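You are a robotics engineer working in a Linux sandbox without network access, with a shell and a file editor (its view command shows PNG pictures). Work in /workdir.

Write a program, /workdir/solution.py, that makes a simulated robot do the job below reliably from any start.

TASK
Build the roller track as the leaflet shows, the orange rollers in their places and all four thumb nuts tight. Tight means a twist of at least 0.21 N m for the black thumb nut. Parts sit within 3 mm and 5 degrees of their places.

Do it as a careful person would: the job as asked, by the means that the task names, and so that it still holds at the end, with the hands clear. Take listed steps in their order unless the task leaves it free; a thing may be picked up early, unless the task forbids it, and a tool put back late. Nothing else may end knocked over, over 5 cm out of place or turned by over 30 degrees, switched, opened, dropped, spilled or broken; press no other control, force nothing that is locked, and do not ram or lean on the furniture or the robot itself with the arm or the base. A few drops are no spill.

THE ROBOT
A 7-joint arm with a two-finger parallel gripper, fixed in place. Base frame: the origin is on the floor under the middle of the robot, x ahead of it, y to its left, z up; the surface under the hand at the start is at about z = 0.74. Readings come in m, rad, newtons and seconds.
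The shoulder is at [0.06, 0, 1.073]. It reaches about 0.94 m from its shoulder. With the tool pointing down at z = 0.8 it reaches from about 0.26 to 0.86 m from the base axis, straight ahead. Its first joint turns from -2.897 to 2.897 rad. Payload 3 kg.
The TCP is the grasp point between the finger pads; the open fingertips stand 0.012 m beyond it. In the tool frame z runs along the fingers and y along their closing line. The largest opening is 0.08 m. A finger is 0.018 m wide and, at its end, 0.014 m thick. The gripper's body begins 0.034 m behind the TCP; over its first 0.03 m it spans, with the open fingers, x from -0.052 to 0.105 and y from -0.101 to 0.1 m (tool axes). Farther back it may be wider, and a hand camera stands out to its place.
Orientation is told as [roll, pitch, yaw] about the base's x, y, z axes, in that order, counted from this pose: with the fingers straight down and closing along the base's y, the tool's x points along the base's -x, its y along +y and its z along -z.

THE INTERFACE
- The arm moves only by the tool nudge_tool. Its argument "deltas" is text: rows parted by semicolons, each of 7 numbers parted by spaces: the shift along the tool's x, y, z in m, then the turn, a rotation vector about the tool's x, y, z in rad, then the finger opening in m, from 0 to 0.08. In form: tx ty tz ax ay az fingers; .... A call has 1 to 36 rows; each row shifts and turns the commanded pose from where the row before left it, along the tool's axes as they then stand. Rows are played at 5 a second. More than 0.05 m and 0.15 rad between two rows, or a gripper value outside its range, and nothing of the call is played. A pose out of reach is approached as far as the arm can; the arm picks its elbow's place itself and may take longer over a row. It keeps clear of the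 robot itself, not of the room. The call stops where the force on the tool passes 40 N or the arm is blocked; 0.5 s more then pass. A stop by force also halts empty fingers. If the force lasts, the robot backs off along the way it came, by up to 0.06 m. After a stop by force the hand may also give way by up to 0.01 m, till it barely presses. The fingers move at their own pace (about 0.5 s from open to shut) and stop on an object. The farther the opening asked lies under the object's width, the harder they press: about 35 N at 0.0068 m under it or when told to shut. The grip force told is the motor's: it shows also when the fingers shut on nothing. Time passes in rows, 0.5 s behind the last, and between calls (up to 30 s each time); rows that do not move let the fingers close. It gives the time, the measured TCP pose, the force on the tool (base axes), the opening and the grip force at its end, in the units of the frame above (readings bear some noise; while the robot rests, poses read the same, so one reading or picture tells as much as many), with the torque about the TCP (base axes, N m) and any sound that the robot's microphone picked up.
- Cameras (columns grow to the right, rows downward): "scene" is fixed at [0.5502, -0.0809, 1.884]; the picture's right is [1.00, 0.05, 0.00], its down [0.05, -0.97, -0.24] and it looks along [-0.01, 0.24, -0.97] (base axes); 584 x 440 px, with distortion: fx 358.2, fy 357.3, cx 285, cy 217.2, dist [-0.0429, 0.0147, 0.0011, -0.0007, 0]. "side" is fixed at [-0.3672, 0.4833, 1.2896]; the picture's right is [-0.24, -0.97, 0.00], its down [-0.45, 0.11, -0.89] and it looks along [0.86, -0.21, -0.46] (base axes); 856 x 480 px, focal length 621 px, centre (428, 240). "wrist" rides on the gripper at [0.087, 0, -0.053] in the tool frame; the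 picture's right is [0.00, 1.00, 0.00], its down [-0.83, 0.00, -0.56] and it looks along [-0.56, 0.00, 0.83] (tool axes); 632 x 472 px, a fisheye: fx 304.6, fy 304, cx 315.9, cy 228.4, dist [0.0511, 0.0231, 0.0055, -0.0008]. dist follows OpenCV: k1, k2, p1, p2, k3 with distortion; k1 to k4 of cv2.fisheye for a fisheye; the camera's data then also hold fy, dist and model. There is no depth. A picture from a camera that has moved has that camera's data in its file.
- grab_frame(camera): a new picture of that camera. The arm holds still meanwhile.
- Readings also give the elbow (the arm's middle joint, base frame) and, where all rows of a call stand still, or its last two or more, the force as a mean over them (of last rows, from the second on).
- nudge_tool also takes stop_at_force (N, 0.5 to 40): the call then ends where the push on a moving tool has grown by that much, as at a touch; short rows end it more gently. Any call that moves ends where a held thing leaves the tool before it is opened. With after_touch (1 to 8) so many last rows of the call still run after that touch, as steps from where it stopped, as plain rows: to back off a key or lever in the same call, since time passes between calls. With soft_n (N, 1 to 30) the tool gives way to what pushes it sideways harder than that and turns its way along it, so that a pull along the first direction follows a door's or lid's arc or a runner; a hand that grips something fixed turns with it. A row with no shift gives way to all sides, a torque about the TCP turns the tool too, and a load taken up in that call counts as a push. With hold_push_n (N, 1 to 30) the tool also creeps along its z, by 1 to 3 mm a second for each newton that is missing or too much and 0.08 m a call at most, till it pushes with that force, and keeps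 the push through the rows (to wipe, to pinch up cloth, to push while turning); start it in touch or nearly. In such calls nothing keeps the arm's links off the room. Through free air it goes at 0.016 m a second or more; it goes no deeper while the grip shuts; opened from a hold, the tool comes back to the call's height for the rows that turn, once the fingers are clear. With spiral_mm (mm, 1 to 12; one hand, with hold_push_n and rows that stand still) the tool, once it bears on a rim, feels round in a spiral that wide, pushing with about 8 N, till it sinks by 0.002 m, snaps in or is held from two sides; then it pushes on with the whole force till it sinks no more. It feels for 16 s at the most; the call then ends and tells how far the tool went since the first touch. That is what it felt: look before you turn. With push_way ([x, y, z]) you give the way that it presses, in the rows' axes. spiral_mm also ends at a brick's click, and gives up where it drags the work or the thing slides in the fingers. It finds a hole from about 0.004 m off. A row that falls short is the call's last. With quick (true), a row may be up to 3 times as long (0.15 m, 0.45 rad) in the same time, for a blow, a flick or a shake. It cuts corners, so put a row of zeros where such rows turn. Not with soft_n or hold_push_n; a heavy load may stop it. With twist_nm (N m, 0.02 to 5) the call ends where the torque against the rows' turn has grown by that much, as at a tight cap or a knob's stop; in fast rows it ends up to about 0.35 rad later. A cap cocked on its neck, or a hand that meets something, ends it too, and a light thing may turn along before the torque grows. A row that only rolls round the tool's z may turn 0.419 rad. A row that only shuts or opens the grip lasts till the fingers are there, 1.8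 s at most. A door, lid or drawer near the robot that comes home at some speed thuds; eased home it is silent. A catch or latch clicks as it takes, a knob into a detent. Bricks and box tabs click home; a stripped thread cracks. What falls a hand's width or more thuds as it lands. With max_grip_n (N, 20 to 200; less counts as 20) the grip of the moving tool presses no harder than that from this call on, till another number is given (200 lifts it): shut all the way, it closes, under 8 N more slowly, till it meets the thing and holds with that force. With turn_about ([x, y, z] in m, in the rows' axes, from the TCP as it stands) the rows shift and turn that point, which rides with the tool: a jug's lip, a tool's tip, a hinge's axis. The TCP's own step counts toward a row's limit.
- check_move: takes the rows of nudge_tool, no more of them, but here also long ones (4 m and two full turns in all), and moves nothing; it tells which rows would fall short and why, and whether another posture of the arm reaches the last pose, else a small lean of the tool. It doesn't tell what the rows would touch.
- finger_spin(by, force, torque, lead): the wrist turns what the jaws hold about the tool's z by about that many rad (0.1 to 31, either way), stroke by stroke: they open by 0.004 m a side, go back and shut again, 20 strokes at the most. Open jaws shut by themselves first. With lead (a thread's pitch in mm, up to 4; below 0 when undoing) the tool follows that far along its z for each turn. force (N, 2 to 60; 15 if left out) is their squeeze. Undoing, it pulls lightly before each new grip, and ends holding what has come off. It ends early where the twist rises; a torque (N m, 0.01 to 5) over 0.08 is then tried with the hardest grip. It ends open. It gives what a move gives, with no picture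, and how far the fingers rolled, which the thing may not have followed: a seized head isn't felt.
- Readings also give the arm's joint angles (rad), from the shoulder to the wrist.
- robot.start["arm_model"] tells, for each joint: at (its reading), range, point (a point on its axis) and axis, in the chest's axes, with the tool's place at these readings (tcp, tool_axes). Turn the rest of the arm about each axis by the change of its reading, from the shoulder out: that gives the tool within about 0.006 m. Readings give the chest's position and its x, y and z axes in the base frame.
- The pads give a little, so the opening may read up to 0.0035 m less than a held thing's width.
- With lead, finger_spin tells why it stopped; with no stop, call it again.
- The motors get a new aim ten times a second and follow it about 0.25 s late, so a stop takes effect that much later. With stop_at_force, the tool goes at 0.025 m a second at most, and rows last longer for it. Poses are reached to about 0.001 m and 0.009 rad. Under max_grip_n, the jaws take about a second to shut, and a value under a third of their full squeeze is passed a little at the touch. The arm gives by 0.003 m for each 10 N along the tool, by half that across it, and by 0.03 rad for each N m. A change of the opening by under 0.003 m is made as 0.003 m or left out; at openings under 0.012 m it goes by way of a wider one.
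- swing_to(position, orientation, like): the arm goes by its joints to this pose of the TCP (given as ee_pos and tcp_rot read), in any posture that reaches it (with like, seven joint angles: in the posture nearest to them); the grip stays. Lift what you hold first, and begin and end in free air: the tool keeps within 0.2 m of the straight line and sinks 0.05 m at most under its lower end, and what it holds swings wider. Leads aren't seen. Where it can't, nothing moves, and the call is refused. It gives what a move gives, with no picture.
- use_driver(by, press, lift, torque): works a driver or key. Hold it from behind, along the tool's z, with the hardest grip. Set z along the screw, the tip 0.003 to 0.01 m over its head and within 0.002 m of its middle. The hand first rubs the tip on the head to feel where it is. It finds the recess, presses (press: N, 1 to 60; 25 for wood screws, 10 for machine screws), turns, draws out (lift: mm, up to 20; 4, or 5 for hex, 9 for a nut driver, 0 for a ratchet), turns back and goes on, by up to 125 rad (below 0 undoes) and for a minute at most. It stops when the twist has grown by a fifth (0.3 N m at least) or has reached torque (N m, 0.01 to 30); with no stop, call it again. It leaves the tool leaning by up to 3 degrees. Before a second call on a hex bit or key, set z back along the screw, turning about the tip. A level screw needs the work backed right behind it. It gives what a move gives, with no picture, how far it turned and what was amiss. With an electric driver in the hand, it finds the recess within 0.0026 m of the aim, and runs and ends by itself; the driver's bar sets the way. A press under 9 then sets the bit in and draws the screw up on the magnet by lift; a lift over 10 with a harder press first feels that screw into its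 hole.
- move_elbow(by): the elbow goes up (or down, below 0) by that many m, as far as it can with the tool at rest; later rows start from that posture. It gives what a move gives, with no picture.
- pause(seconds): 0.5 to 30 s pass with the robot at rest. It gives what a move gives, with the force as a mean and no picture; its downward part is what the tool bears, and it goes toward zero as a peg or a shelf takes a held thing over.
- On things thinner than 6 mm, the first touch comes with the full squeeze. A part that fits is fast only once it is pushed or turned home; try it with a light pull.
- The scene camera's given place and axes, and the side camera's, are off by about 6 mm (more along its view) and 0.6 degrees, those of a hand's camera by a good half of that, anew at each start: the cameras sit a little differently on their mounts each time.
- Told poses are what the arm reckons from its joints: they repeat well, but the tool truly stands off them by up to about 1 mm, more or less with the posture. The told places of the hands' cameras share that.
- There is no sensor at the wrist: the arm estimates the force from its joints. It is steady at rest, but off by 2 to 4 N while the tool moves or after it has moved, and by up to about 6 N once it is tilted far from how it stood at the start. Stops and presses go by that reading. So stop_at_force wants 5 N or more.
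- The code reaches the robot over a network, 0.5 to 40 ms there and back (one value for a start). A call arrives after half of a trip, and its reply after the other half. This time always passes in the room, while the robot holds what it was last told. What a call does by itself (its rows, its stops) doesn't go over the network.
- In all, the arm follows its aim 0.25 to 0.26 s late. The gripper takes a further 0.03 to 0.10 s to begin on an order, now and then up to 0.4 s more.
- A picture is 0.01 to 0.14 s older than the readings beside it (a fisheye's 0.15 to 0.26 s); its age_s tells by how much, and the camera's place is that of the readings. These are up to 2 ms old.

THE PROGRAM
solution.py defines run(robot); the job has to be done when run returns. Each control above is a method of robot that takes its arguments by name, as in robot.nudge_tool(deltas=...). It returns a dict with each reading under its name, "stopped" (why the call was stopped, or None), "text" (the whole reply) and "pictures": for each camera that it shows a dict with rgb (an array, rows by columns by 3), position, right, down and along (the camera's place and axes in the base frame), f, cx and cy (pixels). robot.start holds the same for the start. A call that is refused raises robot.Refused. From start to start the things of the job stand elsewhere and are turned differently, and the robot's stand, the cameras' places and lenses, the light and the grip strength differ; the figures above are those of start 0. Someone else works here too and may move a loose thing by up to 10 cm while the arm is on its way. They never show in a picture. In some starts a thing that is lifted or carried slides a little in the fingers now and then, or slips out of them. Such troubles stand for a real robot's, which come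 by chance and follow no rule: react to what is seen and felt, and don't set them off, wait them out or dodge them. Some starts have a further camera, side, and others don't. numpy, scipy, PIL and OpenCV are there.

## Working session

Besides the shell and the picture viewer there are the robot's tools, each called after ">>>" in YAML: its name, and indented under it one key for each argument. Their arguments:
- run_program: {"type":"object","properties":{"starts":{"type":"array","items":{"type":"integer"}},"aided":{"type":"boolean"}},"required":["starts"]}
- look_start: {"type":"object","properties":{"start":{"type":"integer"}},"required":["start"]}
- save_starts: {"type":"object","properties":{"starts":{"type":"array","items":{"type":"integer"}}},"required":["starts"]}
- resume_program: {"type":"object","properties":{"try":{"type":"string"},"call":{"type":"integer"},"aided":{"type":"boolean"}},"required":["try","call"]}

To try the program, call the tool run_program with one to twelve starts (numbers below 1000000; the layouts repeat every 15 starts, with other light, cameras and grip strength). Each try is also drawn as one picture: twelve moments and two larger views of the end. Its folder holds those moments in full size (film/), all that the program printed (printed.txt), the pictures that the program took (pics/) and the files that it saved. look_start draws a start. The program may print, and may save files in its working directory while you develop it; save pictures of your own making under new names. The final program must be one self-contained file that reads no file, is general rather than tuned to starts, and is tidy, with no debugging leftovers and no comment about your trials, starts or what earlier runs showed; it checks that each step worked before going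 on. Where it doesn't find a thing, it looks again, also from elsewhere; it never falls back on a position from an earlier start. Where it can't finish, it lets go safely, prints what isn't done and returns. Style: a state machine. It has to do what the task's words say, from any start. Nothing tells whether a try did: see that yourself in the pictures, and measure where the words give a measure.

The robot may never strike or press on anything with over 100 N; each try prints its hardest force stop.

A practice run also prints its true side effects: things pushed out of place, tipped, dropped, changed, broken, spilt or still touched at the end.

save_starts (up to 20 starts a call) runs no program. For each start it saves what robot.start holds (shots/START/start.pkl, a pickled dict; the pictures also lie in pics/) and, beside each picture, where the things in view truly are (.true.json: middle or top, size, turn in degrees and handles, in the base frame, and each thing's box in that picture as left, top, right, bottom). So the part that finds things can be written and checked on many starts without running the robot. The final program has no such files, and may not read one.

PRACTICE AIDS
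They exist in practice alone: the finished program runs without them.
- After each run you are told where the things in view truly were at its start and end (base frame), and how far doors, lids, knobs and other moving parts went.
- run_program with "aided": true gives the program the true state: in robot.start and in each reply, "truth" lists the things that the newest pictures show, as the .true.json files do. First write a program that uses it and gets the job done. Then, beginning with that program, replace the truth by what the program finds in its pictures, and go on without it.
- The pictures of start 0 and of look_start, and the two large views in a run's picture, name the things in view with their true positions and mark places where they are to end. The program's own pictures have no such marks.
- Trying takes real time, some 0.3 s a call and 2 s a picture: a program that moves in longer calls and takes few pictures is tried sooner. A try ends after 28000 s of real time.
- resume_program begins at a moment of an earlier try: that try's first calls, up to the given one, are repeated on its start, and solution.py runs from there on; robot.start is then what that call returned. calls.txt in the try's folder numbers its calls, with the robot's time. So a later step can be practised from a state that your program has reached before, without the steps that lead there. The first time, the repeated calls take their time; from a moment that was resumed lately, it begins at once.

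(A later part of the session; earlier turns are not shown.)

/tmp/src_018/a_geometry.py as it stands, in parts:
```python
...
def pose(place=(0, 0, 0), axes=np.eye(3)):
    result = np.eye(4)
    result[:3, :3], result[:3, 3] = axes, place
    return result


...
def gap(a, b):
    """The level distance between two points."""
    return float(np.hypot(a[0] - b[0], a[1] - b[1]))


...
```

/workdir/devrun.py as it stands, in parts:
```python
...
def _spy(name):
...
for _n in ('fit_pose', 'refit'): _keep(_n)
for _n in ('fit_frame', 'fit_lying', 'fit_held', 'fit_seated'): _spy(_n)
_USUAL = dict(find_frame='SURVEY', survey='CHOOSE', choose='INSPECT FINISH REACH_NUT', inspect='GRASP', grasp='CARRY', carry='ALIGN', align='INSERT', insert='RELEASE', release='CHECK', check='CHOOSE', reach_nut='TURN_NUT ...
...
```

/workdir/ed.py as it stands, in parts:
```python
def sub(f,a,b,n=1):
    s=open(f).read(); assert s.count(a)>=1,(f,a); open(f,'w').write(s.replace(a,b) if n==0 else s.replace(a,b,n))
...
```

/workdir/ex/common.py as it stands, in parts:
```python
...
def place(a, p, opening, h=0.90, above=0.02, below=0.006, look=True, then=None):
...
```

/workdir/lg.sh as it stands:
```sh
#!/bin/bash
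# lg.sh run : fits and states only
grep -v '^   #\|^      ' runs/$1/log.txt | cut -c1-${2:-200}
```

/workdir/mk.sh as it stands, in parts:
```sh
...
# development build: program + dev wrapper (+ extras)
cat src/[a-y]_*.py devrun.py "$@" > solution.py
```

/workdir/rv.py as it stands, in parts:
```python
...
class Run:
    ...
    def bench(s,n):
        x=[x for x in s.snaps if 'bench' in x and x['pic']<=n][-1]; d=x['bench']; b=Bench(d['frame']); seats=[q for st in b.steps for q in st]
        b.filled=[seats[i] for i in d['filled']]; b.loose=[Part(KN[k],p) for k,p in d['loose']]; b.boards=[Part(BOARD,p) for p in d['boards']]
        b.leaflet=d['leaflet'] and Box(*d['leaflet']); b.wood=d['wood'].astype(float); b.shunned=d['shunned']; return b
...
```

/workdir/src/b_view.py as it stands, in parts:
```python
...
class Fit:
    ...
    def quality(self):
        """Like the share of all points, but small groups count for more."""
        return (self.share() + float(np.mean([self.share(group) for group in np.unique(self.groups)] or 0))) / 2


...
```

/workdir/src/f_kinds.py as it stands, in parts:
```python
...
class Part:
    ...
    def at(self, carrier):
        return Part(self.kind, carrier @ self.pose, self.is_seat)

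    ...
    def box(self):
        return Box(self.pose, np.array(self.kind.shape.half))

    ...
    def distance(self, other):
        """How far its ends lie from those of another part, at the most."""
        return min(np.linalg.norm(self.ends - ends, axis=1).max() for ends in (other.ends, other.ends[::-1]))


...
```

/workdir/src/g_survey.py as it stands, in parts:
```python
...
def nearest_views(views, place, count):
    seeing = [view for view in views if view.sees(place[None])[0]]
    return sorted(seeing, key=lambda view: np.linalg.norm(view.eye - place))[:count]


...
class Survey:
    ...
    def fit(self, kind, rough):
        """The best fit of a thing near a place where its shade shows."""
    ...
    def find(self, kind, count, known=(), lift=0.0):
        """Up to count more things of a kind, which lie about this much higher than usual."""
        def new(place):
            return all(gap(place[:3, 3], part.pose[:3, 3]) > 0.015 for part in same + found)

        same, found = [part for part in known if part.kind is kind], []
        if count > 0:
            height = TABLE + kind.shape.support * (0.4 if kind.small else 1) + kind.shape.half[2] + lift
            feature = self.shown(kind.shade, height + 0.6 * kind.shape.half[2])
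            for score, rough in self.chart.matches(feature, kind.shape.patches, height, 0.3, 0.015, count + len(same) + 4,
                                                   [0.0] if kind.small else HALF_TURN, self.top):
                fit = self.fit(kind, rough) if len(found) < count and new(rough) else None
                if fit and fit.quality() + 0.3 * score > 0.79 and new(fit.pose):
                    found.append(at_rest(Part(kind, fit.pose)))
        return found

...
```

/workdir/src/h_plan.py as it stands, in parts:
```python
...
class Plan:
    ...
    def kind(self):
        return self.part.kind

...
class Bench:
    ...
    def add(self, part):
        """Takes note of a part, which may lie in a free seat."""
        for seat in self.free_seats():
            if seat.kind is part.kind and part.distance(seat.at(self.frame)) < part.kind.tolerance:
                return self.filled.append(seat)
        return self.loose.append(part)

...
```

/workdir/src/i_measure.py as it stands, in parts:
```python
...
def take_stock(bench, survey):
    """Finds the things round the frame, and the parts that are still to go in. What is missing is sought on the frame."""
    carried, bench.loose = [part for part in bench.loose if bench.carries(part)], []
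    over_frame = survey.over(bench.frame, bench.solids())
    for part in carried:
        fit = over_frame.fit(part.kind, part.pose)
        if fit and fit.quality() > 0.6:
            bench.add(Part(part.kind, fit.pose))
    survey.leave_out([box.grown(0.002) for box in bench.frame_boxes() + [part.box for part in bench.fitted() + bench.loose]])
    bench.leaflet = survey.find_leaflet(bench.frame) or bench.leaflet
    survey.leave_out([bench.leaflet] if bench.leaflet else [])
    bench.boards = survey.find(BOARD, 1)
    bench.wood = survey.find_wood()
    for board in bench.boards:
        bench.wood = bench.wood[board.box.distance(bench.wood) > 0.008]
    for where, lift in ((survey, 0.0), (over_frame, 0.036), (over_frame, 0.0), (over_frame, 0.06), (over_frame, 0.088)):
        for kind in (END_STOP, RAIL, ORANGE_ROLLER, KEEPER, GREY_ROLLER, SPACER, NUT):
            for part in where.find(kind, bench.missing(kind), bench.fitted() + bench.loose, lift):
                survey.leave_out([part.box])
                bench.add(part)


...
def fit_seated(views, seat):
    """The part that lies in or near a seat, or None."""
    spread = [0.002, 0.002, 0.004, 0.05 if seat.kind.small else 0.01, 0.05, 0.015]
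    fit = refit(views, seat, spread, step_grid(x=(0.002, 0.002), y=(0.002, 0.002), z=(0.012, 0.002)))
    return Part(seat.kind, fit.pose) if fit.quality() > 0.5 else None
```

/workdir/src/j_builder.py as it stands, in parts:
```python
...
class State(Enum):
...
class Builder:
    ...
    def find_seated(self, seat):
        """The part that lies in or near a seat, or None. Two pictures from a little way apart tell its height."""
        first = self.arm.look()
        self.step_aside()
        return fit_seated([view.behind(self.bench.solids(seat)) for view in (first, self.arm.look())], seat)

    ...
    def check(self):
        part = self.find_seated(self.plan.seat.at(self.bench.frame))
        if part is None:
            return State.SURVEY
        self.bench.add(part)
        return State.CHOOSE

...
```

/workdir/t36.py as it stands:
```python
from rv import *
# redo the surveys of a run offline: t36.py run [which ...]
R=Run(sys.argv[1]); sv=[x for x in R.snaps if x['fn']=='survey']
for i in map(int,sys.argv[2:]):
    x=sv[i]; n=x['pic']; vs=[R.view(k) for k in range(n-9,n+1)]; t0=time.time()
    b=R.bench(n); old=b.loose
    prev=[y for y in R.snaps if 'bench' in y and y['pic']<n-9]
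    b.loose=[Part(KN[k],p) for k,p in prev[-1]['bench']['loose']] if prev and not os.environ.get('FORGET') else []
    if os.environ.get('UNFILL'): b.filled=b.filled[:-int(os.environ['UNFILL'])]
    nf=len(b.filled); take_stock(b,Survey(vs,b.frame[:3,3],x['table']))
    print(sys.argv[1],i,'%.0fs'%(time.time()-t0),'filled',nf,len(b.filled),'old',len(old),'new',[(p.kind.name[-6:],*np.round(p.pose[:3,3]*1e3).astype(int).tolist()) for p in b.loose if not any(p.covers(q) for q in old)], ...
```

```bash
cd /workdir && python3 - <<'E'
from ed import *
f='src/g_survey.py'
sub(f,'''            return all(gap(place[:3, 3], part.pose[:3, 3]) > 0.015 for part in same + found)''','''            return all(gap(place, part.pose[:3, 3]) > 0.015 and part.box.distance(place) > 0.001 for part in same + found)''')
sub(f,'new(rough)','new(rough[:3, 3])'); sub(f,'new(fit.pose)','new(fit.pose[:3, 3])')
f='src/i_measure.py'
sub(f,'''        fit = over_frame.fit(part.kind, part.pose)
        if fit and fit.quality() > 0.6:
            bench.add(Part(part.kind, fit.pose))
''','''        views = nearest_views(over_frame.views, part.pose[:3, 3] + Z * part.kind.shape.half[2], 5)
        found = len(views) > 1 and fit_seated(views, part)
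        if found:
            bench.add(found)
''')
sub(f,'''    return Part(seat.kind, fit.pose) if fit.quality() > 0.5 else None''','''    return Part(seat.kind, fit.pose) if fit.quality() > 0.5 and fit.pose[2, 3] > seat.pose[2, 3] - 0.004 else None''')
f='src/j_builder.py'
sub(f,'''        part = self.find_seated(self.plan.seat.at(self.bench.frame))
        if part is None:
            return State.SURVEY
''','''        seat = self.plan.seat.at(self.bench.frame)
        part = self.find_seated(seat)
        if part is None:
            self.bench.loose.append(Part(seat.kind, seat.pose))
            return State.SURVEY
''')
sub('devrun.py',"for _n in ('fit_frame', 'fit_lying', 'fit_held', 'fit_seated'): _spy(_n)","for _n in ('fit_frame', 'fit_lying', 'fit_held', 'fit_seated'): _spy(_n)")
E
echo "_D['until'] = lambda s: s.surveys > 5 or s.moves > 36" > ex/u1.py; ./mk.sh ex/u1.py; export OMP_NUM_THREADS=1; python3 t36.py 018_start13 1; python3 -c "import solution"
```

```text
018_start13 1 26s filled 8 8 old 12 new [] gone []
```

>>> run_program:
  starts: [13,8,15,16,17,18,19,20,24,25,26,27]

```text
start 13: the program ran to its end; ended at 1342 s after 759 calls; force stops 0; side effects: none; picture: runs/019_start13/film.png
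truly, at the start (base frame, m): track frame middle [0.572, 0.368, 0.789], turned -40.0 degrees; grey track roller middle [0.185, 0.452, 0.766], turned 51.0 degrees; grey track roller middle [0.241, 0.52, 0.766], turned 51.0 degrees; grey track roller middle [0.269, 0.554, 0.766], turned 51.0 degrees; grey track roller middle [0.325, 0.622, 0.766], turned 51.0 degrees; orange brake roller middle [0.213, 0.486, 0.766], turned 51.0 degrees; grey track roller middle [0.353, 0.656, 0.766], turned 51.0 degrees; orange brake roller middle [0.297, 0.588, 0.766], turned 51.0 degrees; axle keeper middle [0.807, 0.204, 0.757], turned 30.0 degrees; yellow guide rail middle [0.856, 0.117, 0.76], turned 30.0 degrees; axle keeper middle [0.832, 0.161, 0.757], turned 30.0 degrees; yellow guide rail middle [0.881, 0.074, 0.76], turned 30.0 degrees; red end stop middle [0.908, 0.028, 0.784], turned 30.0 degrees; white spacer middle [0.111, 0.433, 0.751], turned -120.0 degrees; white spacer middle [0.516, 0.037, 0.751], turned -41.0 degrees; white spacer middle [0.274, 0.269, 0.751], turned 159.0 degrees
truly, at the end (base frame, m): track frame middle [0.572, 0.368, 0.789], turned -40.0 degrees; grey track roller middle [0.532, 0.402, 0.779], turned -40.0 degrees; grey track roller middle [0.464, 0.459, 0.779], turned -40.0 degrees; grey track roller middle [0.499, 0.43, 0.779], turned 140.0 degrees; grey track roller middle [0.633, 0.318, 0.779], turned -40.0 degrees; orange brake roller middle [0.667, 0.289, 0.779], turned -40.0 degrees; grey track roller middle [0.566, 0.375, 0.779], turned -40.0 degrees; orange brake roller middle [0.599, 0.345, 0.779], turned -40.0 degrees; axle keeper middle [0.5, 0.295, 0.788], turned 140.0 degrees; yellow guide rail middle [0.499, 0.295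, 0.819], turned 140.0 degrees; axle keeper middle [0.632, 0.452, 0.788], turned 140.0 degrees; yellow guide rail middle [0.631, 0.453, 0.819], turned 140.0 degrees; red end stop middle [0.686, 0.272, 0.794], turned 50.0 degrees; white spacer middle [0.547, 0.523, 0.802], turned -160.0 degrees; white spacer middle [0.415, 0.366, 0.802], turned -8.0 degrees; white spacer middle [0.715, 0.382, 0.802], turned 134.0 degrees
filled 20 tight 4 t 1341.8 pics 158 cpu 93; nut -4; nut -2; nut -2; nut -2

start 8: the program ran to its end; ended at 1350 s after 775 calls; force stops 0; side effects: none; picture: runs/019_start8/film.png
truly, at the start (base frame, m): track frame middle [0.47, 0.395, 0.789], turned -46.0 degrees; grey track roller middle [0.07, 0.501, 0.766], turned 42.0 degrees; grey track roller middle [0.135, 0.561, 0.766], turned 42.0 degrees; grey track roller middle [0.168, 0.59, 0.766], turned 42.0 degrees; grey track roller middle [0.233, 0.65, 0.766], turned 42.0 degrees; orange brake roller middle [0.103, 0.531, 0.766], turned 42.0 degrees; grey track roller middle [0.265, 0.679, 0.766], turned 42.0 degrees; orange brake roller middle [0.2, 0.62, 0.766], turned 42.0 degrees; axle keeper middle [0.57, 0.168, 0.757], turned 40.0 degrees; yellow guide rail middle [0.635, 0.092, 0.76], turned 40.0 degrees; axle keeper middle [0.602, 0.13, 0.757], turned 40.0 degrees; yellow guide rail middle [0.667, 0.054, 0.76], turned 40.0 degrees; red end stop middle [0.702, 0.013, 0.784], turned 40.0 degrees; white spacer middle [0.232, 0.406, 0.751], turned 104.0 degrees; white spacer middle [0.284, 0.271, 0.759], turned 67.0 degrees; white spacer middle [0.305, 0.229, 0.759], turned 27.0 degrees
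truly, at the end (base frame, m): track frame middle [0.47, 0.394, 0.789], turned -46.0 degrees; grey track roller middle [0.433, 0.433, 0.779], turned 134.0 degrees; grey track roller middle [0.372, 0.496, 0.779], turned 134.0 degrees; grey track roller middle [0.525, 0.337, 0.779], turned -46.0 degrees; grey track roller middle [0.464, 0.401, 0.779], turned -46.0 degrees; orange brake roller middle [0.495, 0.369, 0.779], turned -46.0 degrees; grey track roller middle [0.403, 0.463, 0.779], turned -46.0 degrees; orange brake roller middle [0.556, 0.306, 0.779], turned -46.0 degrees; axle keeper middle [0.539, 0.472, 0.788], turned 134.0 degrees; yellow guide rail middle [0.39, 0.329, 0.819], turned 134.0 degrees; axle keeper middle [0.391, 0.329, 0.788], turned 134.0 degrees; yellow guide rail middle [0.539, 0.472, 0.819], turned 134.0 degrees; red end stop middle [0.574, 0.287, 0.794], turned 44.0 degrees; white spacer middle [0.314, 0.408, 0.802], turned 132.0 degrees; white spacer middle [0.461, 0.551, 0.802], turned 51.0 degrees; white spacer middle [0.466, 0.25, 0.802], turned -48.0 degrees
filled 20 tight 4 t 1350.0 pics 168 cpu 94; insert>CARRY rail @127; nut -2; spiral@145; nut -3; fit_held-fail@152; nut -4; fit_held-fail@161; nut -3

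start 15: the program ran to its end; ended at 1455 s after 822 calls; force stops 0; side effects: none; picture: runs/019_start15/film.png
truly, at the start (base frame, m): track frame middle [0.593, 0.303, 0.789], turned -42.0 degrees; grey track roller middle [0.248, 0.436, 0.766], turned 46.0 degrees; grey track roller middle [0.31, 0.499, 0.766], turned 46.0 degrees; grey track roller middle [0.341, 0.53, 0.766], turned 46.0 degrees; grey track roller middle [0.402, 0.593, 0.766], turned 46.0 degrees; orange brake roller middle [0.279, 0.468, 0.766], turned 46.0 degrees; grey track roller middle [0.433, 0.625, 0.766], turned 46.0 degrees; orange brake roller middle [0.372, 0.562, 0.766], turned 46.0 degrees; axle keeper middle [0.757, 0.104, 0.757], turned 28.0 degrees; yellow guide rail middle [0.804, 0.016, 0.76], turned 28.0 degrees; axle keeper middle [0.781, 0.06, 0.757], turned 28.0 degrees; yellow guide rail middle [0.828, -0.028, 0.76], turned 28.0 degrees; red end stop middle [0.852, -0.075, 0.784], turned 28.0 degrees; white spacer middle [0.483, 0.067, 0.751], turned -81.0 degrees; white spacer middle [0.479, 0.196, 0.749], turned -43.0 degrees; white spacer middle [0.55, 0.136, 0.751], turned 137.0 degrees
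truly, at the end (base frame, m): track frame middle [0.594, 0.302, 0.789], turned -42.0 degrees; grey track roller middle [0.653, 0.25, 0.779], turned -42.0 degrees; grey track roller middle [0.522, 0.368, 0.779], turned -42.0 degrees; grey track roller middle [0.555, 0.338, 0.779], turned -42.0 degrees; grey track roller middle [0.489, 0.397, 0.779], turned 138.0 degrees; orange brake roller middle [0.686, 0.221, 0.779], turned -42.0 degrees; grey track roller middle [0.587, 0.309, 0.779], turned 138.0 degrees; orange brake roller middle [0.62, 0.28, 0.779], turned -42.0 degrees; axle keeper middle [0.518, 0.232, 0.788], turned 138.0 degrees; yellow guide rail middle [0.656, 0.386, 0.819], turned 138.0 degrees; axle keeper middle [0.656, 0.386, 0.788], turned 138.0 degrees; yellow guide rail middle [0.519, 0.232, 0.819], turned 138.0 degrees; red end stop middle [0.705, 0.203, 0.794], turned 48.0 degrees; white spacer middle [0.573, 0.458, 0.802], turned -47.0 degrees; white spacer middle [0.436, 0.305, 0.802], turned -25.0 degrees; white spacer middle [0.6, 0.158, 0.802], turned 125.0 degrees
filled 20 tight 4 t 1454.9 pics 180 cpu 110; insert>CARRY orange roller @57; spiral@108; insert>CARRY rail @116; insert>CARRY rail @126; nut -2; nut -3; grasp>CHOOSE thumb nut @150; fit_lying-fail@151; fit_lying-fail@152; inspect>SURVEY thumb nut @152; spiral@166; nut -3; nut -3

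start 16: the program ran to its end; ended at 1600 s after 945 calls; force stops 0; side effects: none; picture: runs/019_start16/film.png
truly, at the start (base frame, m): track frame middle [0.63, 0.411, 0.789], turned -45.0 degrees; grey track roller middle [0.282, 0.547, 0.766], turned 54.0 degrees; grey track roller middle [0.333, 0.619, 0.766], turned 54.0 degrees; grey track roller middle [0.359, 0.654, 0.766], turned 54.0 degrees; grey track roller middle [0.41, 0.726, 0.766], turned 54.0 degrees; orange brake roller middle [0.308, 0.583, 0.766], turned 54.0 degrees; grey track roller middle [0.436, 0.762, 0.766], turned 54.0 degrees; orange brake roller middle [0.385, 0.69, 0.766], turned 54.0 degrees; axle keeper middle [0.747, 0.158, 0.757], turned 63.0 degrees; yellow guide rail middle [0.836, 0.113, 0.76], turned 63.0 degrees; axle keeper middle [0.792, 0.135, 0.757], turned 63.0 degrees; yellow guide rail middle [0.881, 0.09, 0.76], turned 63.0 degrees; red end stop middle [0.928, 0.066, 0.784], turned 63.0 degrees; white spacer middle [0.476, 0.351, 0.751], turned 5.0 degrees; white spacer middle [0.565, 0.274, 0.751], turned -141.0 degrees; white spacer middle [0.488, 0.215, 0.749], turned 121.0 degrees
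truly, at the end (base frame, m): track frame middle [0.63, 0.411, 0.789], turned -46.0 degrees; grey track roller middle [0.531, 0.512, 0.779], turned -46.0 degrees; grey track roller middle [0.624, 0.417, 0.779], turned -46.0 degrees; grey track roller middle [0.593, 0.449, 0.779], turned -46.0 degrees; grey track roller middle [0.685, 0.355, 0.779], turned -46.0 degrees; orange brake roller middle [0.716, 0.323, 0.779], turned -46.0 degrees; grey track roller middle [0.563, 0.481, 0.779], turned -46.0 degrees; orange brake roller middle [0.654, 0.386, 0.779], turned -46.0 degrees; axle keeper middle [0.55, 0.346, 0.788], turned 134.0 degrees; yellow guide rail middle [0.551, 0.345, 0.819], turned -46.0 degrees; axle keeper middle [0.698, 0.489, 0.788], turned -46.0 degrees; yellow guide rail middle [0.697, 0.489, 0.819], turned -46.0 degrees; red end stop middle [0.734, 0.305, 0.794], turned 44.0 degrees; white spacer middle [0.626, 0.266, 0.802], turned 3.0 degrees; white spacer middle [0.473, 0.424, 0.802], turned -139.0 degrees; white spacer middle [0.621, 0.568, 0.802], turned -151.0 degrees
filled 20 tight 4 t 1599.7 pics 197 cpu 185; insert>CARRY grey roller @22; insert>CARRY orange roller @39; unseated end stop @72; fit_held-fail@109; spiral@118; fit_held-fail@124; fit_held-fail@125; align>PUT_BACK rail @125; put_back>SURVEY rail @125; insert>CARRY rail @140; insert>CARRY rail @143; insert>CARRY rail @153; insert>CARRY rail @156; nut -2; nut -2; spiral@183; nut -3; nut -3

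start 17: the program ran to its end; ended at 576 s after 389 calls; force stops 0; side effects: none; picture: runs/019_start17/film.png
truly, at the start (base frame, m): track frame middle [0.437, -0.432, 0.789], turned -144.0 degrees; grey track roller middle [0.5, -0.056, 0.766], turned -34.0 degrees; grey track roller middle [0.573, -0.105, 0.766], turned -34.0 degrees; grey track roller middle [0.61, -0.129, 0.766], turned -34.0 degrees; grey track roller middle [0.683, -0.178, 0.766], turned -34.0 degrees; orange brake roller middle [0.537, -0.08, 0.766], turned -34.0 degrees; grey track roller middle [0.719, -0.203, 0.766], turned -34.0 degrees; orange brake roller middle [0.646, -0.154, 0.766], turned -34.0 degrees; axle keeper middle [0.211, -0.525, 0.757], turned -45.0 degrees; yellow guide rail middle [0.14, -0.595, 0.76], turned -45.0 degrees; axle keeper middle [0.175, -0.56, 0.757], turned -45.0 degrees; yellow guide rail middle [-0.016, -0.687, 0.746], turned 122.0 degrees; red end stop middle [0.067, -0.668, 0.784], turned -45.0 degrees; white spacer middle [0.232, -0.244, 0.751], turned 27.0 degrees; white spacer middle [0.36, -0.261, 0.749], turned -128.0 degrees; white spacer middle [0.214, -0.409, 0.751], turned -177.0 degrees
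truly, at the end (base frame, m): track frame middle [0.437, -0.432, 0.789], turned -144.0 degrees; grey track roller middle [0.55, -0.348, 0.779], turned 36.0 degrees; grey track roller middle [0.372, -0.477, 0.779], turned -144.0 degrees; grey track roller middle [0.444, -0.425, 0.779], turned 36.0 degrees; grey track roller middle [0.479, -0.4, 0.779], turned -144.0 degrees; orange brake roller middle [0.336, -0.503, 0.779], turned -144.0 degrees; grey track roller middle [0.514, -0.374, 0.779], turned -144.0 degrees; orange brake roller middle [0.408, -0.452, 0.779], turned -144.0 degrees; axle keeper middle [0.504, -0.51, 0.788], turned 36.0 degrees; yellow guide rail middle [0.14, -0.595, 0.76], turned -45.0 degrees; axle keeper middle [0.383, -0.343, 0.788], turned 36.0 degrees; yellow guide rail middle [-0.016, -0.687, 0.746], turned 122.0 degrees; red end stop middle [0.316, -0.518, 0.794], turned -54.0 degrees; white spacer middle [0.415, -0.574, 0.802], turned 33.0 degrees; white spacer middle [0.472, -0.278, 0.802], turned -69.0 degrees; white spacer middle [0.594, -0.445, 0.802], turned 142.0 degrees
filled 14 tight 0 t 575.8 pics 118 cpu 85; insert>CARRY grey roller @50; spiral@108; fit_held-fail@113; inspect>CHOOSE rail @118; inspect>CHOOSE rail @118; inspect>CHOOSE rail @118; inspect>CHOOSE rail @118; inspect>CHOOSE rail @118; inspect>CHOOSE rail @118; inspect>CHOOSE rail @118; inspect>CHOOSE rail @118; inspect>CHOOSE rail @118; inspect>CHOOSE rail @118; inspect>CHOOSE rail @118; inspect>CHOOSE rail @118; inspect>CHOOSE rail @118; inspect>CHOOSE rail @118; inspect>CHOOSE rail @118; inspect>CHOOSE rail @118; inspect>CHOOSE rail @118; inspect>CHOOSE rail @118; inspect>CHOOSE rail @118; inspect>CHOOSE rail @118; inspect>CHOOSE rail @118; until

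start 18: the program ran to its end; ended at 1405 s after 787 calls; force stops 0; side effects: none; picture: runs/019_start18/film.png
truly, at the start (base frame, m): track frame middle [0.564, 0.418, 0.789], turned 117.0 degrees; grey track roller middle [0.183, 0.517, 0.766], turned 43.0 degrees; grey track roller middle [0.247, 0.577, 0.766], turned 43.0 degrees; grey track roller middle [0.279, 0.607, 0.766], turned 43.0 degrees; grey track roller middle [0.343, 0.668, 0.766], turned 43.0 degrees; orange brake roller middle [0.215, 0.547, 0.766], turned 43.0 degrees; grey track roller middle [0.375, 0.698, 0.766], turned 43.0 degrees; orange brake roller middle [0.311, 0.637, 0.766], turned 43.0 degrees; axle keeper middle [0.678, 0.174, 0.757], turned 59.0 degrees; yellow guide rail middle [0.763, 0.123, 0.76], turned 59.0 degrees; axle keeper middle [0.721, 0.148, 0.757], turned 59.0 degrees; yellow guide rail middle [0.806, 0.097, 0.76], turned 59.0 degrees; red end stop middle [0.852, 0.069, 0.784], turned 59.0 degrees; white spacer middle [0.301, 0.395, 0.759], turned -45.0 degrees; white spacer middle [0.416, 0.209, 0.751], turned 145.0 degrees; white spacer middle [0.383, 0.325, 0.759], turned 112.0 degrees
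truly, at the end (base frame, m): track frame middle [0.564, 0.418, 0.789], turned 117.0 degrees; grey track roller middle [0.568, 0.409, 0.779], turned -63.0 degrees; grey track roller middle [0.606, 0.331, 0.779], turned 117.0 degrees; grey track roller middle [0.627, 0.291, 0.779], turned -63.0 degrees; grey track roller middle [0.527, 0.488, 0.779], turned -63.0 degrees; orange brake roller middle [0.547, 0.449, 0.779], turned -63.0 degrees; grey track roller middle [0.587, 0.371, 0.779], turned -63.0 degrees; orange brake roller middle [0.507, 0.527, 0.779], turned -63.0 degrees; axle keeper middle [0.476, 0.363, 0.788], turned 117.0 degrees; yellow guide rail middle [0.475, 0.363, 0.819], turned 117.0 degrees; axle keeper middle [0.659, 0.456, 0.788], turned 117.0 degrees; yellow guide rail middle [0.66, 0.456, 0.819], turned 117.0 degrees; red end stop middle [0.495, 0.551, 0.794], turned 27.0 degrees; white spacer middle [0.609, 0.554, 0.802], turned -48.0 degrees; white spacer middle [0.426, 0.461, 0.802], turned 157.0 degrees; white spacer middle [0.709, 0.359, 0.802], turned 169.0 degrees
filled 20 tight 4 t 1405.3 pics 170 cpu 124; fit_lying-fail@102; fit_lying-fail@103; inspect>SURVEY spacer @103; fit_held-fail@115; spiral@138; nut -2; nut -2; nut -2; nut -2

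start 19: the program ran to its end; ended at 1376 s after 792 calls; force stops 0; side effects: none; picture: runs/019_start19/film.png
truly, at the start (base frame, m): track frame middle [0.5, 0.333, 0.789], turned -45.0 degrees; grey track roller middle [0.127, 0.505, 0.766], turned 44.0 degrees; grey track roller middle [0.191, 0.566, 0.766], turned 44.0 degrees; grey track roller middle [0.222, 0.596, 0.766], turned 44.0 degrees; grey track roller middle [0.286, 0.657, 0.766], turned 44.0 degrees; orange brake roller middle [0.159, 0.535, 0.766], turned 44.0 degrees; grey track roller middle [0.317, 0.688, 0.766], turned 44.0 degrees; orange brake roller middle [0.254, 0.627, 0.766], turned 44.0 degrees; axle keeper middle [0.647, 0.186, 0.757], turned 42.0 degrees; yellow guide rail middle [0.715, 0.112, 0.76], turned 42.0 degrees; axle keeper middle [0.681, 0.149, 0.757], turned 42.0 degrees; yellow guide rail middle [0.738, 0.063, 0.76], turned -135.0 degrees; red end stop middle [0.784, 0.036, 0.784], turned 42.0 degrees; white spacer middle [0.365, 0.505, 0.751], turned -42.0 degrees; white spacer middle [0.135, 0.345, 0.751], turned 68.0 degrees; white spacer middle [0.509, 0.001, 0.751], turned 90.0 degrees
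truly, at the end (base frame, m): track frame middle [0.499, 0.332, 0.789], turned -45.0 degrees; grey track roller middle [0.555, 0.276, 0.779], turned 135.0 degrees; grey track roller middle [0.493, 0.338, 0.779], turned 135.0 degrees; grey track roller middle [0.462, 0.369, 0.779], turned -45.0 degrees; grey track roller middle [0.4, 0.432, 0.779], turned -45.0 degrees; orange brake roller middle [0.524, 0.307, 0.779], turned -45.0 degrees; grey track roller middle [0.431, 0.4, 0.779], turned -45.0 degrees; orange brake roller middle [0.586, 0.245, 0.779], turned 135.0 degrees; axle keeper middle [0.42, 0.264, 0.788], turned 135.0 degrees; yellow guide rail middle [0.566, 0.41, 0.819], turned 135.0 degrees; axle keeper middle [0.566, 0.41, 0.788], turned 135.0 degrees; yellow guide rail middle [0.42, 0.265, 0.819], turned -45.0 degrees; red end stop middle [0.605, 0.227, 0.794], turned 45.0 degrees; white spacer middle [0.342, 0.343, 0.802], turned -102.0 degrees; white spacer middle [0.488, 0.488, 0.802], turned 37.0 degrees; white spacer middle [0.643, 0.333, 0.802], turned 105.0 degrees
filled 20 tight 4 t 1375.6 pics 172 cpu 93; nut -3; nut -3; nut -3; nut -4

start 20: the program ran to its end; ended at 1334 s after 784 calls; force stops 0; side effects: none; picture: runs/019_start20/film.png
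truly, at the start (base frame, m): track frame middle [0.649, -0.156, 0.789], turned -93.0 degrees; grey track roller middle [0.484, 0.198, 0.766], turned -7.0 degrees; grey track roller middle [0.572, 0.187, 0.766], turned -7.0 degrees; grey track roller middle [0.615, 0.182, 0.766], turned -7.0 degrees; grey track roller middle [0.703, 0.171, 0.766], turned -7.0 degrees; orange brake roller middle [0.528, 0.193, 0.766], turned -7.0 degrees; grey track roller middle [0.746, 0.166, 0.766], turned -7.0 degrees; orange brake roller middle [0.659, 0.177, 0.766], turned -7.0 degrees; axle keeper middle [0.618, -0.421, 0.757], turned -14.0 degrees; yellow guide rail middle [0.594, -0.518, 0.76], turned -14.0 degrees; axle keeper middle [0.606, -0.469, 0.757], turned -14.0 degrees; yellow guide rail middle [0.582, -0.566, 0.76], turned -14.0 degrees; red end stop middle [0.569, -0.618, 0.784], turned -14.0 degrees; white spacer middle [0.391, -0.002, 0.751], turned -54.0 degrees; white spacer middle [0.497, -0.125, 0.751], turned 33.0 degrees; white spacer middle [0.423, 0.071, 0.751], turned 82.0 degrees
truly, at the end (base frame, m): track frame middle [0.648, -0.158, 0.789], turned -94.0 degrees; grey track roller middle [0.648, -0.148, 0.779], turned 86.0 degrees; grey track roller middle [0.654, -0.061, 0.779], turned 86.0 degrees; grey track roller middle [0.643, -0.237, 0.779], turned 86.0 degrees; grey track roller middle [0.651, -0.105, 0.779], turned -94.0 degrees; orange brake roller middle [0.64, -0.28, 0.779], turned -94.0 degrees; grey track roller middle [0.656, -0.017, 0.779], turned -94.0 degrees; orange brake roller middle [0.645, -0.193, 0.779], turned -94.0 degrees; axle keeper middle [0.751, -0.156, 0.788], turned 86.0 degrees; yellow guide rail middle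 [0.75, -0.156, 0.819], turned 86.0 degrees; axle keeper middle [0.546, -0.142, 0.788], turned 86.0 degrees; yellow guide rail middle [0.546, -0.142, 0.819], turned 86.0 degrees; red end stop middle [0.638, -0.306, 0.794], turned -4.0 degrees; white spacer middle [0.758, -0.046, 0.802], turned -42.0 degrees; white spacer middle [0.552, -0.033, 0.802], turned 45.0 degrees; white spacer middle [0.744, -0.265, 0.802], turned 33.0 degrees
filled 20 tight 4 t 1333.9 pics 169 cpu 94; insert>CARRY rail @120; nut -2; nut -2; fit_lying-fail@151; fit_held-fail@153; nut -2; nut -2

start 24: the program ran to its end; ended at 1517 s after 841 calls; force stops 0; side effects: none; picture: runs/019_start24/film.png
truly, at the start (base frame, m): track frame middle [0.621, 0.329, 0.789], turned 142.0 degrees; grey track roller middle [0.253, 0.457, 0.766], turned 52.0 degrees; grey track roller middle [0.307, 0.527, 0.766], turned 52.0 degrees; grey track roller middle [0.334, 0.561, 0.766], turned 52.0 degrees; grey track roller middle [0.388, 0.631, 0.766], turned 52.0 degrees; orange brake roller middle [0.28, 0.492, 0.766], turned 52.0 degrees; grey track roller middle [0.415, 0.665, 0.766], turned 52.0 degrees; orange brake roller middle [0.361, 0.596, 0.766], turned 52.0 degrees; axle keeper middle [0.701, 0.105, 0.757], turned 45.0 degrees; yellow guide rail middle [0.772, 0.034, 0.76], turned 45.0 degrees; axle keeper middle [0.737, 0.069, 0.757], turned 45.0 degrees; yellow guide rail middle [0.911, -0.107, 0.746], turned -141.0 degrees; red end stop middle [0.845, -0.039, 0.784], turned 45.0 degrees; white spacer middle [0.382, 0.272, 0.759], turned -46.0 degrees; white spacer middle [0.545, 0.001, 0.751], turned -176.0 degrees; white spacer middle [0.445, 0.265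, 0.751], turned 121.0 degrees
truly, at the end (base frame, m): track frame middle [0.62, 0.328, 0.789], turned 142.0 degrees; grey track roller middle [0.627, 0.323, 0.779], turned -38.0 degrees; grey track roller middle [0.697, 0.268, 0.779], turned -38.0 degrees; grey track roller middle [0.557, 0.376, 0.779], turned 142.0 degrees; grey track roller middle [0.662, 0.295, 0.779], turned -38.0 degrees; orange brake roller middle [0.523, 0.403, 0.779], turned -38.0 degrees; grey track roller middle [0.731, 0.241, 0.779], turned -38.0 degrees; orange brake roller middle [0.593, 0.349, 0.779], turned -38.0 degrees; axle keeper middle [0.691, 0.403, 0.788], turned 142.0 degrees; yellow guide rail middle [0.691, 0.405, 0.819], turned 142.0 degrees; axle keeper middle [0.563, 0.242, 0.788], turned -38.0 degrees; yellow guide rail middle [0.563, 0.241, 0.819], turned 142.0 degrees; red end stop middle [0.503, 0.42, 0.794], turned 52.0 degrees; white spacer middle [0.604, 0.471, 0.802], turned -55.0 degrees; white spacer middle [0.65, 0.173, 0.802], turned -169.0 degrees; white spacer middle [0.777, 0.335, 0.802], turned 126.0 degrees
filled 20 tight 4 t 1516.7 pics 182 cpu 124; nut -2; carry>PUT_BACK thumb nut @133; put_back>SURVEY thumb nut @133; nut -2; carry>PUT_BACK thumb nut @154; put_back>SURVEY thumb nut @154; nut -2; fit_held-fail@175; nut -3

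start 25: the program ran to its end; ended at 1417 s after 860 calls; force stops 0; side effects: none; picture: runs/019_start25/film.png
truly, at the start (base frame, m): track frame middle [0.648, 0.415, 0.789], turned -46.0 degrees; grey track roller middle [0.211, 0.554, 0.766], turned 32.0 degrees; grey track roller middle [0.286, 0.601, 0.766], turned 32.0 degrees; grey track roller middle [0.323, 0.624, 0.766], turned 32.0 degrees; grey track roller middle [0.397, 0.672, 0.766], turned 32.0 degrees; orange brake roller middle [0.248, 0.577, 0.766], turned 32.0 degrees; grey track roller middle [0.434, 0.695, 0.766], turned 32.0 degrees; orange brake roller middle [0.36, 0.648, 0.766], turned 32.0 degrees; axle keeper middle [0.796, 0.23, 0.757], turned 26.0 degrees; yellow guide rail middle [0.84, 0.14, 0.76], turned 26.0 degrees; axle keeper middle [0.818, 0.185, 0.757], turned 26.0 degrees; yellow guide rail middle [0.862, 0.095, 0.76], turned 26.0 degrees; red end stop middle [0.886, 0.048, 0.784], turned 26.0 degrees; white spacer middle [0.468, 0.377, 0.751], turned 106.0 degrees; white spacer middle [0.336, 0.376, 0.749], turned 126.0 degrees; white spacer middle [0.471, 0.535, 0.751], turned -147.0 degrees
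truly, at the end (base frame, m): track frame middle [0.647, 0.413, 0.789], turned -46.0 degrees; grey track roller middle [0.641, 0.419, 0.779], turned -46.0 degrees; grey track roller middle [0.579, 0.483, 0.779], turned -46.0 degrees; grey track roller middle [0.548, 0.514, 0.779], turned -46.0 degrees; grey track roller middle [0.61, 0.451, 0.779], turned -46.0 degrees; orange brake roller middle [0.732, 0.324, 0.779], turned 134.0 degrees; grey track roller middle [0.701, 0.357, 0.779], turned -46.0 degrees; orange brake roller middle [0.67, 0.388, 0.779], turned -46.0 degrees; axle keeper middle [0.566, 0.349, 0.788], turned 134.0 degrees; yellow guide rail middle [0.566, 0.349, 0.819], turned 134.0 degrees; axle keeper middle [0.714, 0.491, 0.788], turned -46.0 degrees; yellow guide rail middle [0.715, 0.491, 0.819], turned -46.0 degrees; red end stop middle [0.75, 0.306, 0.794], turned 44.0 degrees; white spacer middle [0.791, 0.412, 0.802], turned 90.0 degrees; white spacer middle [0.638, 0.571, 0.802], turned -138.0 degrees; white spacer middle [0.49, 0.427, 0.802], turned 151.0 degrees
filled 20 tight 4 t 1417.3 pics 165 cpu 91; spiral@112; fit_held-fail@113; nut -2; nut -2; nut -1; nut -5

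start 26: the program ran to its end; ended at 1479 s after 870 calls; force stops 0; side effects: none; picture: runs/019_start26/film.png
truly, at the start (base frame, m): track frame middle [0.558, 0.465, 0.789], turned -46.0 degrees; grey track roller middle [0.155, 0.622, 0.766], turned 40.0 degrees; grey track roller middle [0.223, 0.679, 0.766], turned 40.0 degrees; grey track roller middle [0.256, 0.707, 0.766], turned 40.0 degrees; grey track roller middle [0.323, 0.764, 0.766], turned 40.0 degrees; orange brake roller middle [0.189, 0.65, 0.766], turned 40.0 degrees; grey track roller middle [0.357, 0.792, 0.766], turned 40.0 degrees; orange brake roller middle [0.29, 0.736, 0.766], turned 40.0 degrees; axle keeper middle [0.648, 0.243, 0.757], turned 44.0 degrees; yellow guide rail middle [0.717, 0.17, 0.76], turned 44.0 degrees; axle keeper middle [0.683, 0.207, 0.757], turned 44.0 degrees; yellow guide rail middle [0.759, 0.138, 0.76], turned -140.0 degrees; red end stop middle [0.789, 0.096, 0.784], turned 44.0 degrees; white spacer middle [0.429, 0.252, 0.759], turned 133.0 degrees; white spacer middle [0.297, 0.33, 0.751], turned 156.0 degrees; white spacer middle [0.545, 0.068, 0.751], turned 157.0 degrees
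truly, at the end (base frame, m): track frame middle [0.558, 0.462, 0.789], turned -46.0 degrees; grey track roller middle [0.551, 0.469, 0.779], turned -46.0 degrees; grey track roller middle [0.49, 0.532, 0.779], turned -46.0 degrees; grey track roller middle [0.461, 0.565, 0.779], turned -46.0 degrees; grey track roller middle [0.522, 0.501, 0.779], turned 134.0 degrees; orange brake roller middle [0.643, 0.374, 0.779], turned -46.0 degrees; grey track roller middle [0.612, 0.406, 0.779], turned -46.0 degrees; orange brake roller middle [0.581, 0.437, 0.779], turned -46.0 degrees; axle keeper middle [0.478, 0.398, 0.788], turned -46.0 degrees; yellow guide rail middle [0.626, 0.541, 0.819], turned 134.0 degrees; axle keeper middle [0.626, 0.541, 0.788], turned 134.0 degrees; yellow guide rail middle [0.477, 0.399, 0.819], turned -46.0 degrees; red end stop middle [0.661, 0.355, 0.794], turned 44.0 degrees; white spacer middle [0.553, 0.319, 0.802], turned 117.0 degrees; white spacer middle [0.702, 0.461, 0.802], turned 140.0 degrees; white spacer middle [0.551, 0.619, 0.802], turned -159.0 degrees
filled 20 tight 4 t 1479.2 pics 180 cpu 95; insert>CARRY grey roller @50; insert>CARRY grey roller @53; insert>CARRY grey roller @56; insert>CARRY grey roller @59; unseated end stop @78; insert>CARRY rail @132; nut -2; spiral@157; nut -2; nut -3; fit_held-fail@173; spiral@175; nut -2

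start 27: the program ran to its end; ended at 1331 s after 758 calls; force stops 0; side effects: none; picture: runs/019_start27/film.png
truly, at the start (base frame, m): track frame middle [0.529, 0.399, 0.789], turned 145.0 degrees; grey track roller middle [0.22, 0.563, 0.766], turned 57.0 degrees; grey track roller middle [0.269, 0.636, 0.766], turned 57.0 degrees; grey track roller middle [0.293, 0.673, 0.766], turned 57.0 degrees; grey track roller middle [0.342, 0.746, 0.766], turned 57.0 degrees; orange brake roller middle [0.245, 0.6, 0.766], turned 57.0 degrees; grey track roller middle [0.366, 0.783, 0.766], turned 57.0 degrees; orange brake roller middle [0.317, 0.71, 0.766], turned 57.0 degrees; axle keeper middle [0.641, 0.132, 0.757], turned 66.0 degrees; yellow guide rail middle [0.732, 0.092, 0.76], turned 66.0 degrees; axle keeper middle [0.686, 0.112, 0.757], turned 66.0 degrees; yellow guide rail middle [0.778, 0.072, 0.76], turned 66.0 degrees; red end stop middle [0.826, 0.05, 0.784], turned 66.0 degrees; white spacer middle [0.302, 0.252, 0.751], turned 2.0 degrees; white spacer middle [0.181, 0.466, 0.751], turned 20.0 degrees; white spacer middle [0.465, 0.091, 0.751], turned 12.0 degrees
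truly, at the end (base frame, m): track frame middle [0.529, 0.399, 0.789], turned 145.0 degrees; grey track roller middle [0.463, 0.444, 0.779], turned -35.0 degrees; grey track roller middle [0.645, 0.318, 0.779], turned -35.0 degrees; grey track roller middle [0.608, 0.343, 0.779], turned -35.0 degrees; grey track roller middle [0.573, 0.369, 0.779], turned -35.0 degrees; orange brake roller middle [0.427, 0.468, 0.779], turned 145.0 degrees; grey track roller middle [0.537, 0.394, 0.779], turned 145.0 degrees; orange brake roller middle [0.5, 0.418, 0.779], turned -35.0 degrees; axle keeper middle [0.478, 0.309, 0.788], turned 146.0 degrees; yellow guide rail middle [0.477, 0.309, 0.819], turned 146.0 degrees; axle keeper middle [0.595, 0.478, 0.788], turned 145.0 degrees; yellow guide rail middle [0.594, 0.479, 0.819], turned 145.0 degrees; red end stop middle [0.406, 0.483, 0.794], turned 56.0 degrees; white spacer middle [0.505, 0.54, 0.802], turned 32.0 degrees; white spacer middle [0.569, 0.247, 0.802], turned -29.0 degrees; white spacer middle [0.685, 0.416, 0.802], turned 38.0 degrees
filled 20 tight 4 t 1330.6 pics 158 cpu 97; nut -1; nut -2; spiral@144; nut -2; fit_held-fail@151; nut -2
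```

```bash
cd /workdir && wc -l src/*.py && ./lg.sh 019_start17 200 | tail -60
```

```text
  195 src/a_geometry.py
  297 src/b_view.py
   74 src/c_shapes.py
   99 src/c_tparts.py
  102 src/d_arm.py
   85 src/e_map.py
  167 src/f_kinds.py
  120 src/g_survey.py
  267 src/h_plan.py
  121 src/i_measure.py
  319 src/j_builder.py
 1846 total
== CHOOSE 
   plan rail from [ 0.1385 -0.5946  0.76  ] to [-0.009 -0.103  0.034] offset 60 tilt 8 short 0
== INSPECT rail
!! inspect>CHOOSE rail @118
== CHOOSE 
   plan rail from [-0.0175 -0.6866  0.746 ] to [-0.009  0.103  0.034] offset 60 tilt -0 short 0
== INSPECT rail
!! inspect>CHOOSE rail @118
== CHOOSE 
   plan rail from [-0.0175 -0.6866  0.746 ] to [-0.009 -0.103  0.034] offset 30 tilt 15 short 0
== INSPECT rail
!! inspect>CHOOSE rail @118
== CHOOSE 
   plan rail from [-0.0175 -0.6866  0.746 ] to [-0.009 -0.103  0.034] offset 45 tilt 15 short 0
== INSPECT rail
!! inspect>CHOOSE rail @118
== CHOOSE 
   plan rail from [ 0.1385 -0.5946  0.76  ] to [-0.009 -0.103  0.034] offset 45 tilt 25 short 0
== INSPECT rail
!! inspect>CHOOSE rail @118
== CHOOSE 
   plan rail from [ 0.1385 -0.5946  0.76  ] to [-0.009  0.103  0.034] offset 60 tilt -10 short 0
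== INSPECT rail
!! inspect>CHOOSE rail @118
== CHOOSE 
   plan rail from [-0.0175 -0.6866  0.746 ] to [-0.009  0.103  0.034] offset 85 tilt -0 short 0
== INSPECT rail
!! inspect>CHOOSE rail @118
== CHOOSE 
   plan rail from [ 0.1385 -0.5946  0.76  ] to [-0.009  0.103  0.034] offset 85 tilt -0 short 0
== INSPECT rail
!! inspect>CHOOSE rail @118
== CHOOSE 
   plan rail from [-0.0175 -0.6866  0.746 ] to [-0.009 -0.103  0.034] offset 60 tilt 15 short 0
== INSPECT rail
!! inspect>CHOOSE rail @118
== CHOOSE 
   plan rail from [ 0.1385 -0.5946  0.76  ] to [-0.009  0.103  0.034] offset 85 tilt -20 short 0
== INSPECT rail
!! inspect>CHOOSE rail @118
== CHOOSE 
   plan rail from [ 0.1385 -0.5946  0.76  ] to [-0.009 -0.103  0.034] offset -0 tilt -0 short 0
== INSPECT rail
!! inspect>CHOOSE rail @118
== CHOOSE 
   plan rail from [ 0.1385 -0.5946  0.76  ] to [-0.009 -0.103  0.034] offset 60 tilt 25 short 0
== INSPECT rail
!! inspect>CHOOSE rail @118
== CHOOSE 
   plan rail from [ 0.1385 -0.5946  0.76  ] to [-0.009 -0.103  0.034] offset 15 tilt -10 short 0
== INSPECT rail
!! inspect>CHOOSE rail @118
== CHOOSE 
   plan rail from [-0.0175 -0.6866  0.746 ] to [-0.009 -0.103  0.034] offset 85 tilt 15 short 0
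== INSPECT rail
!! inspect>CHOOSE rail @118
== CHOOSE 
   plan rail from [-0.0175 -0.6866  0.746 ] to [-0.009 -0.103  0.034] offset -0 tilt -0 short 0
== INSPECT rail
!! until
```

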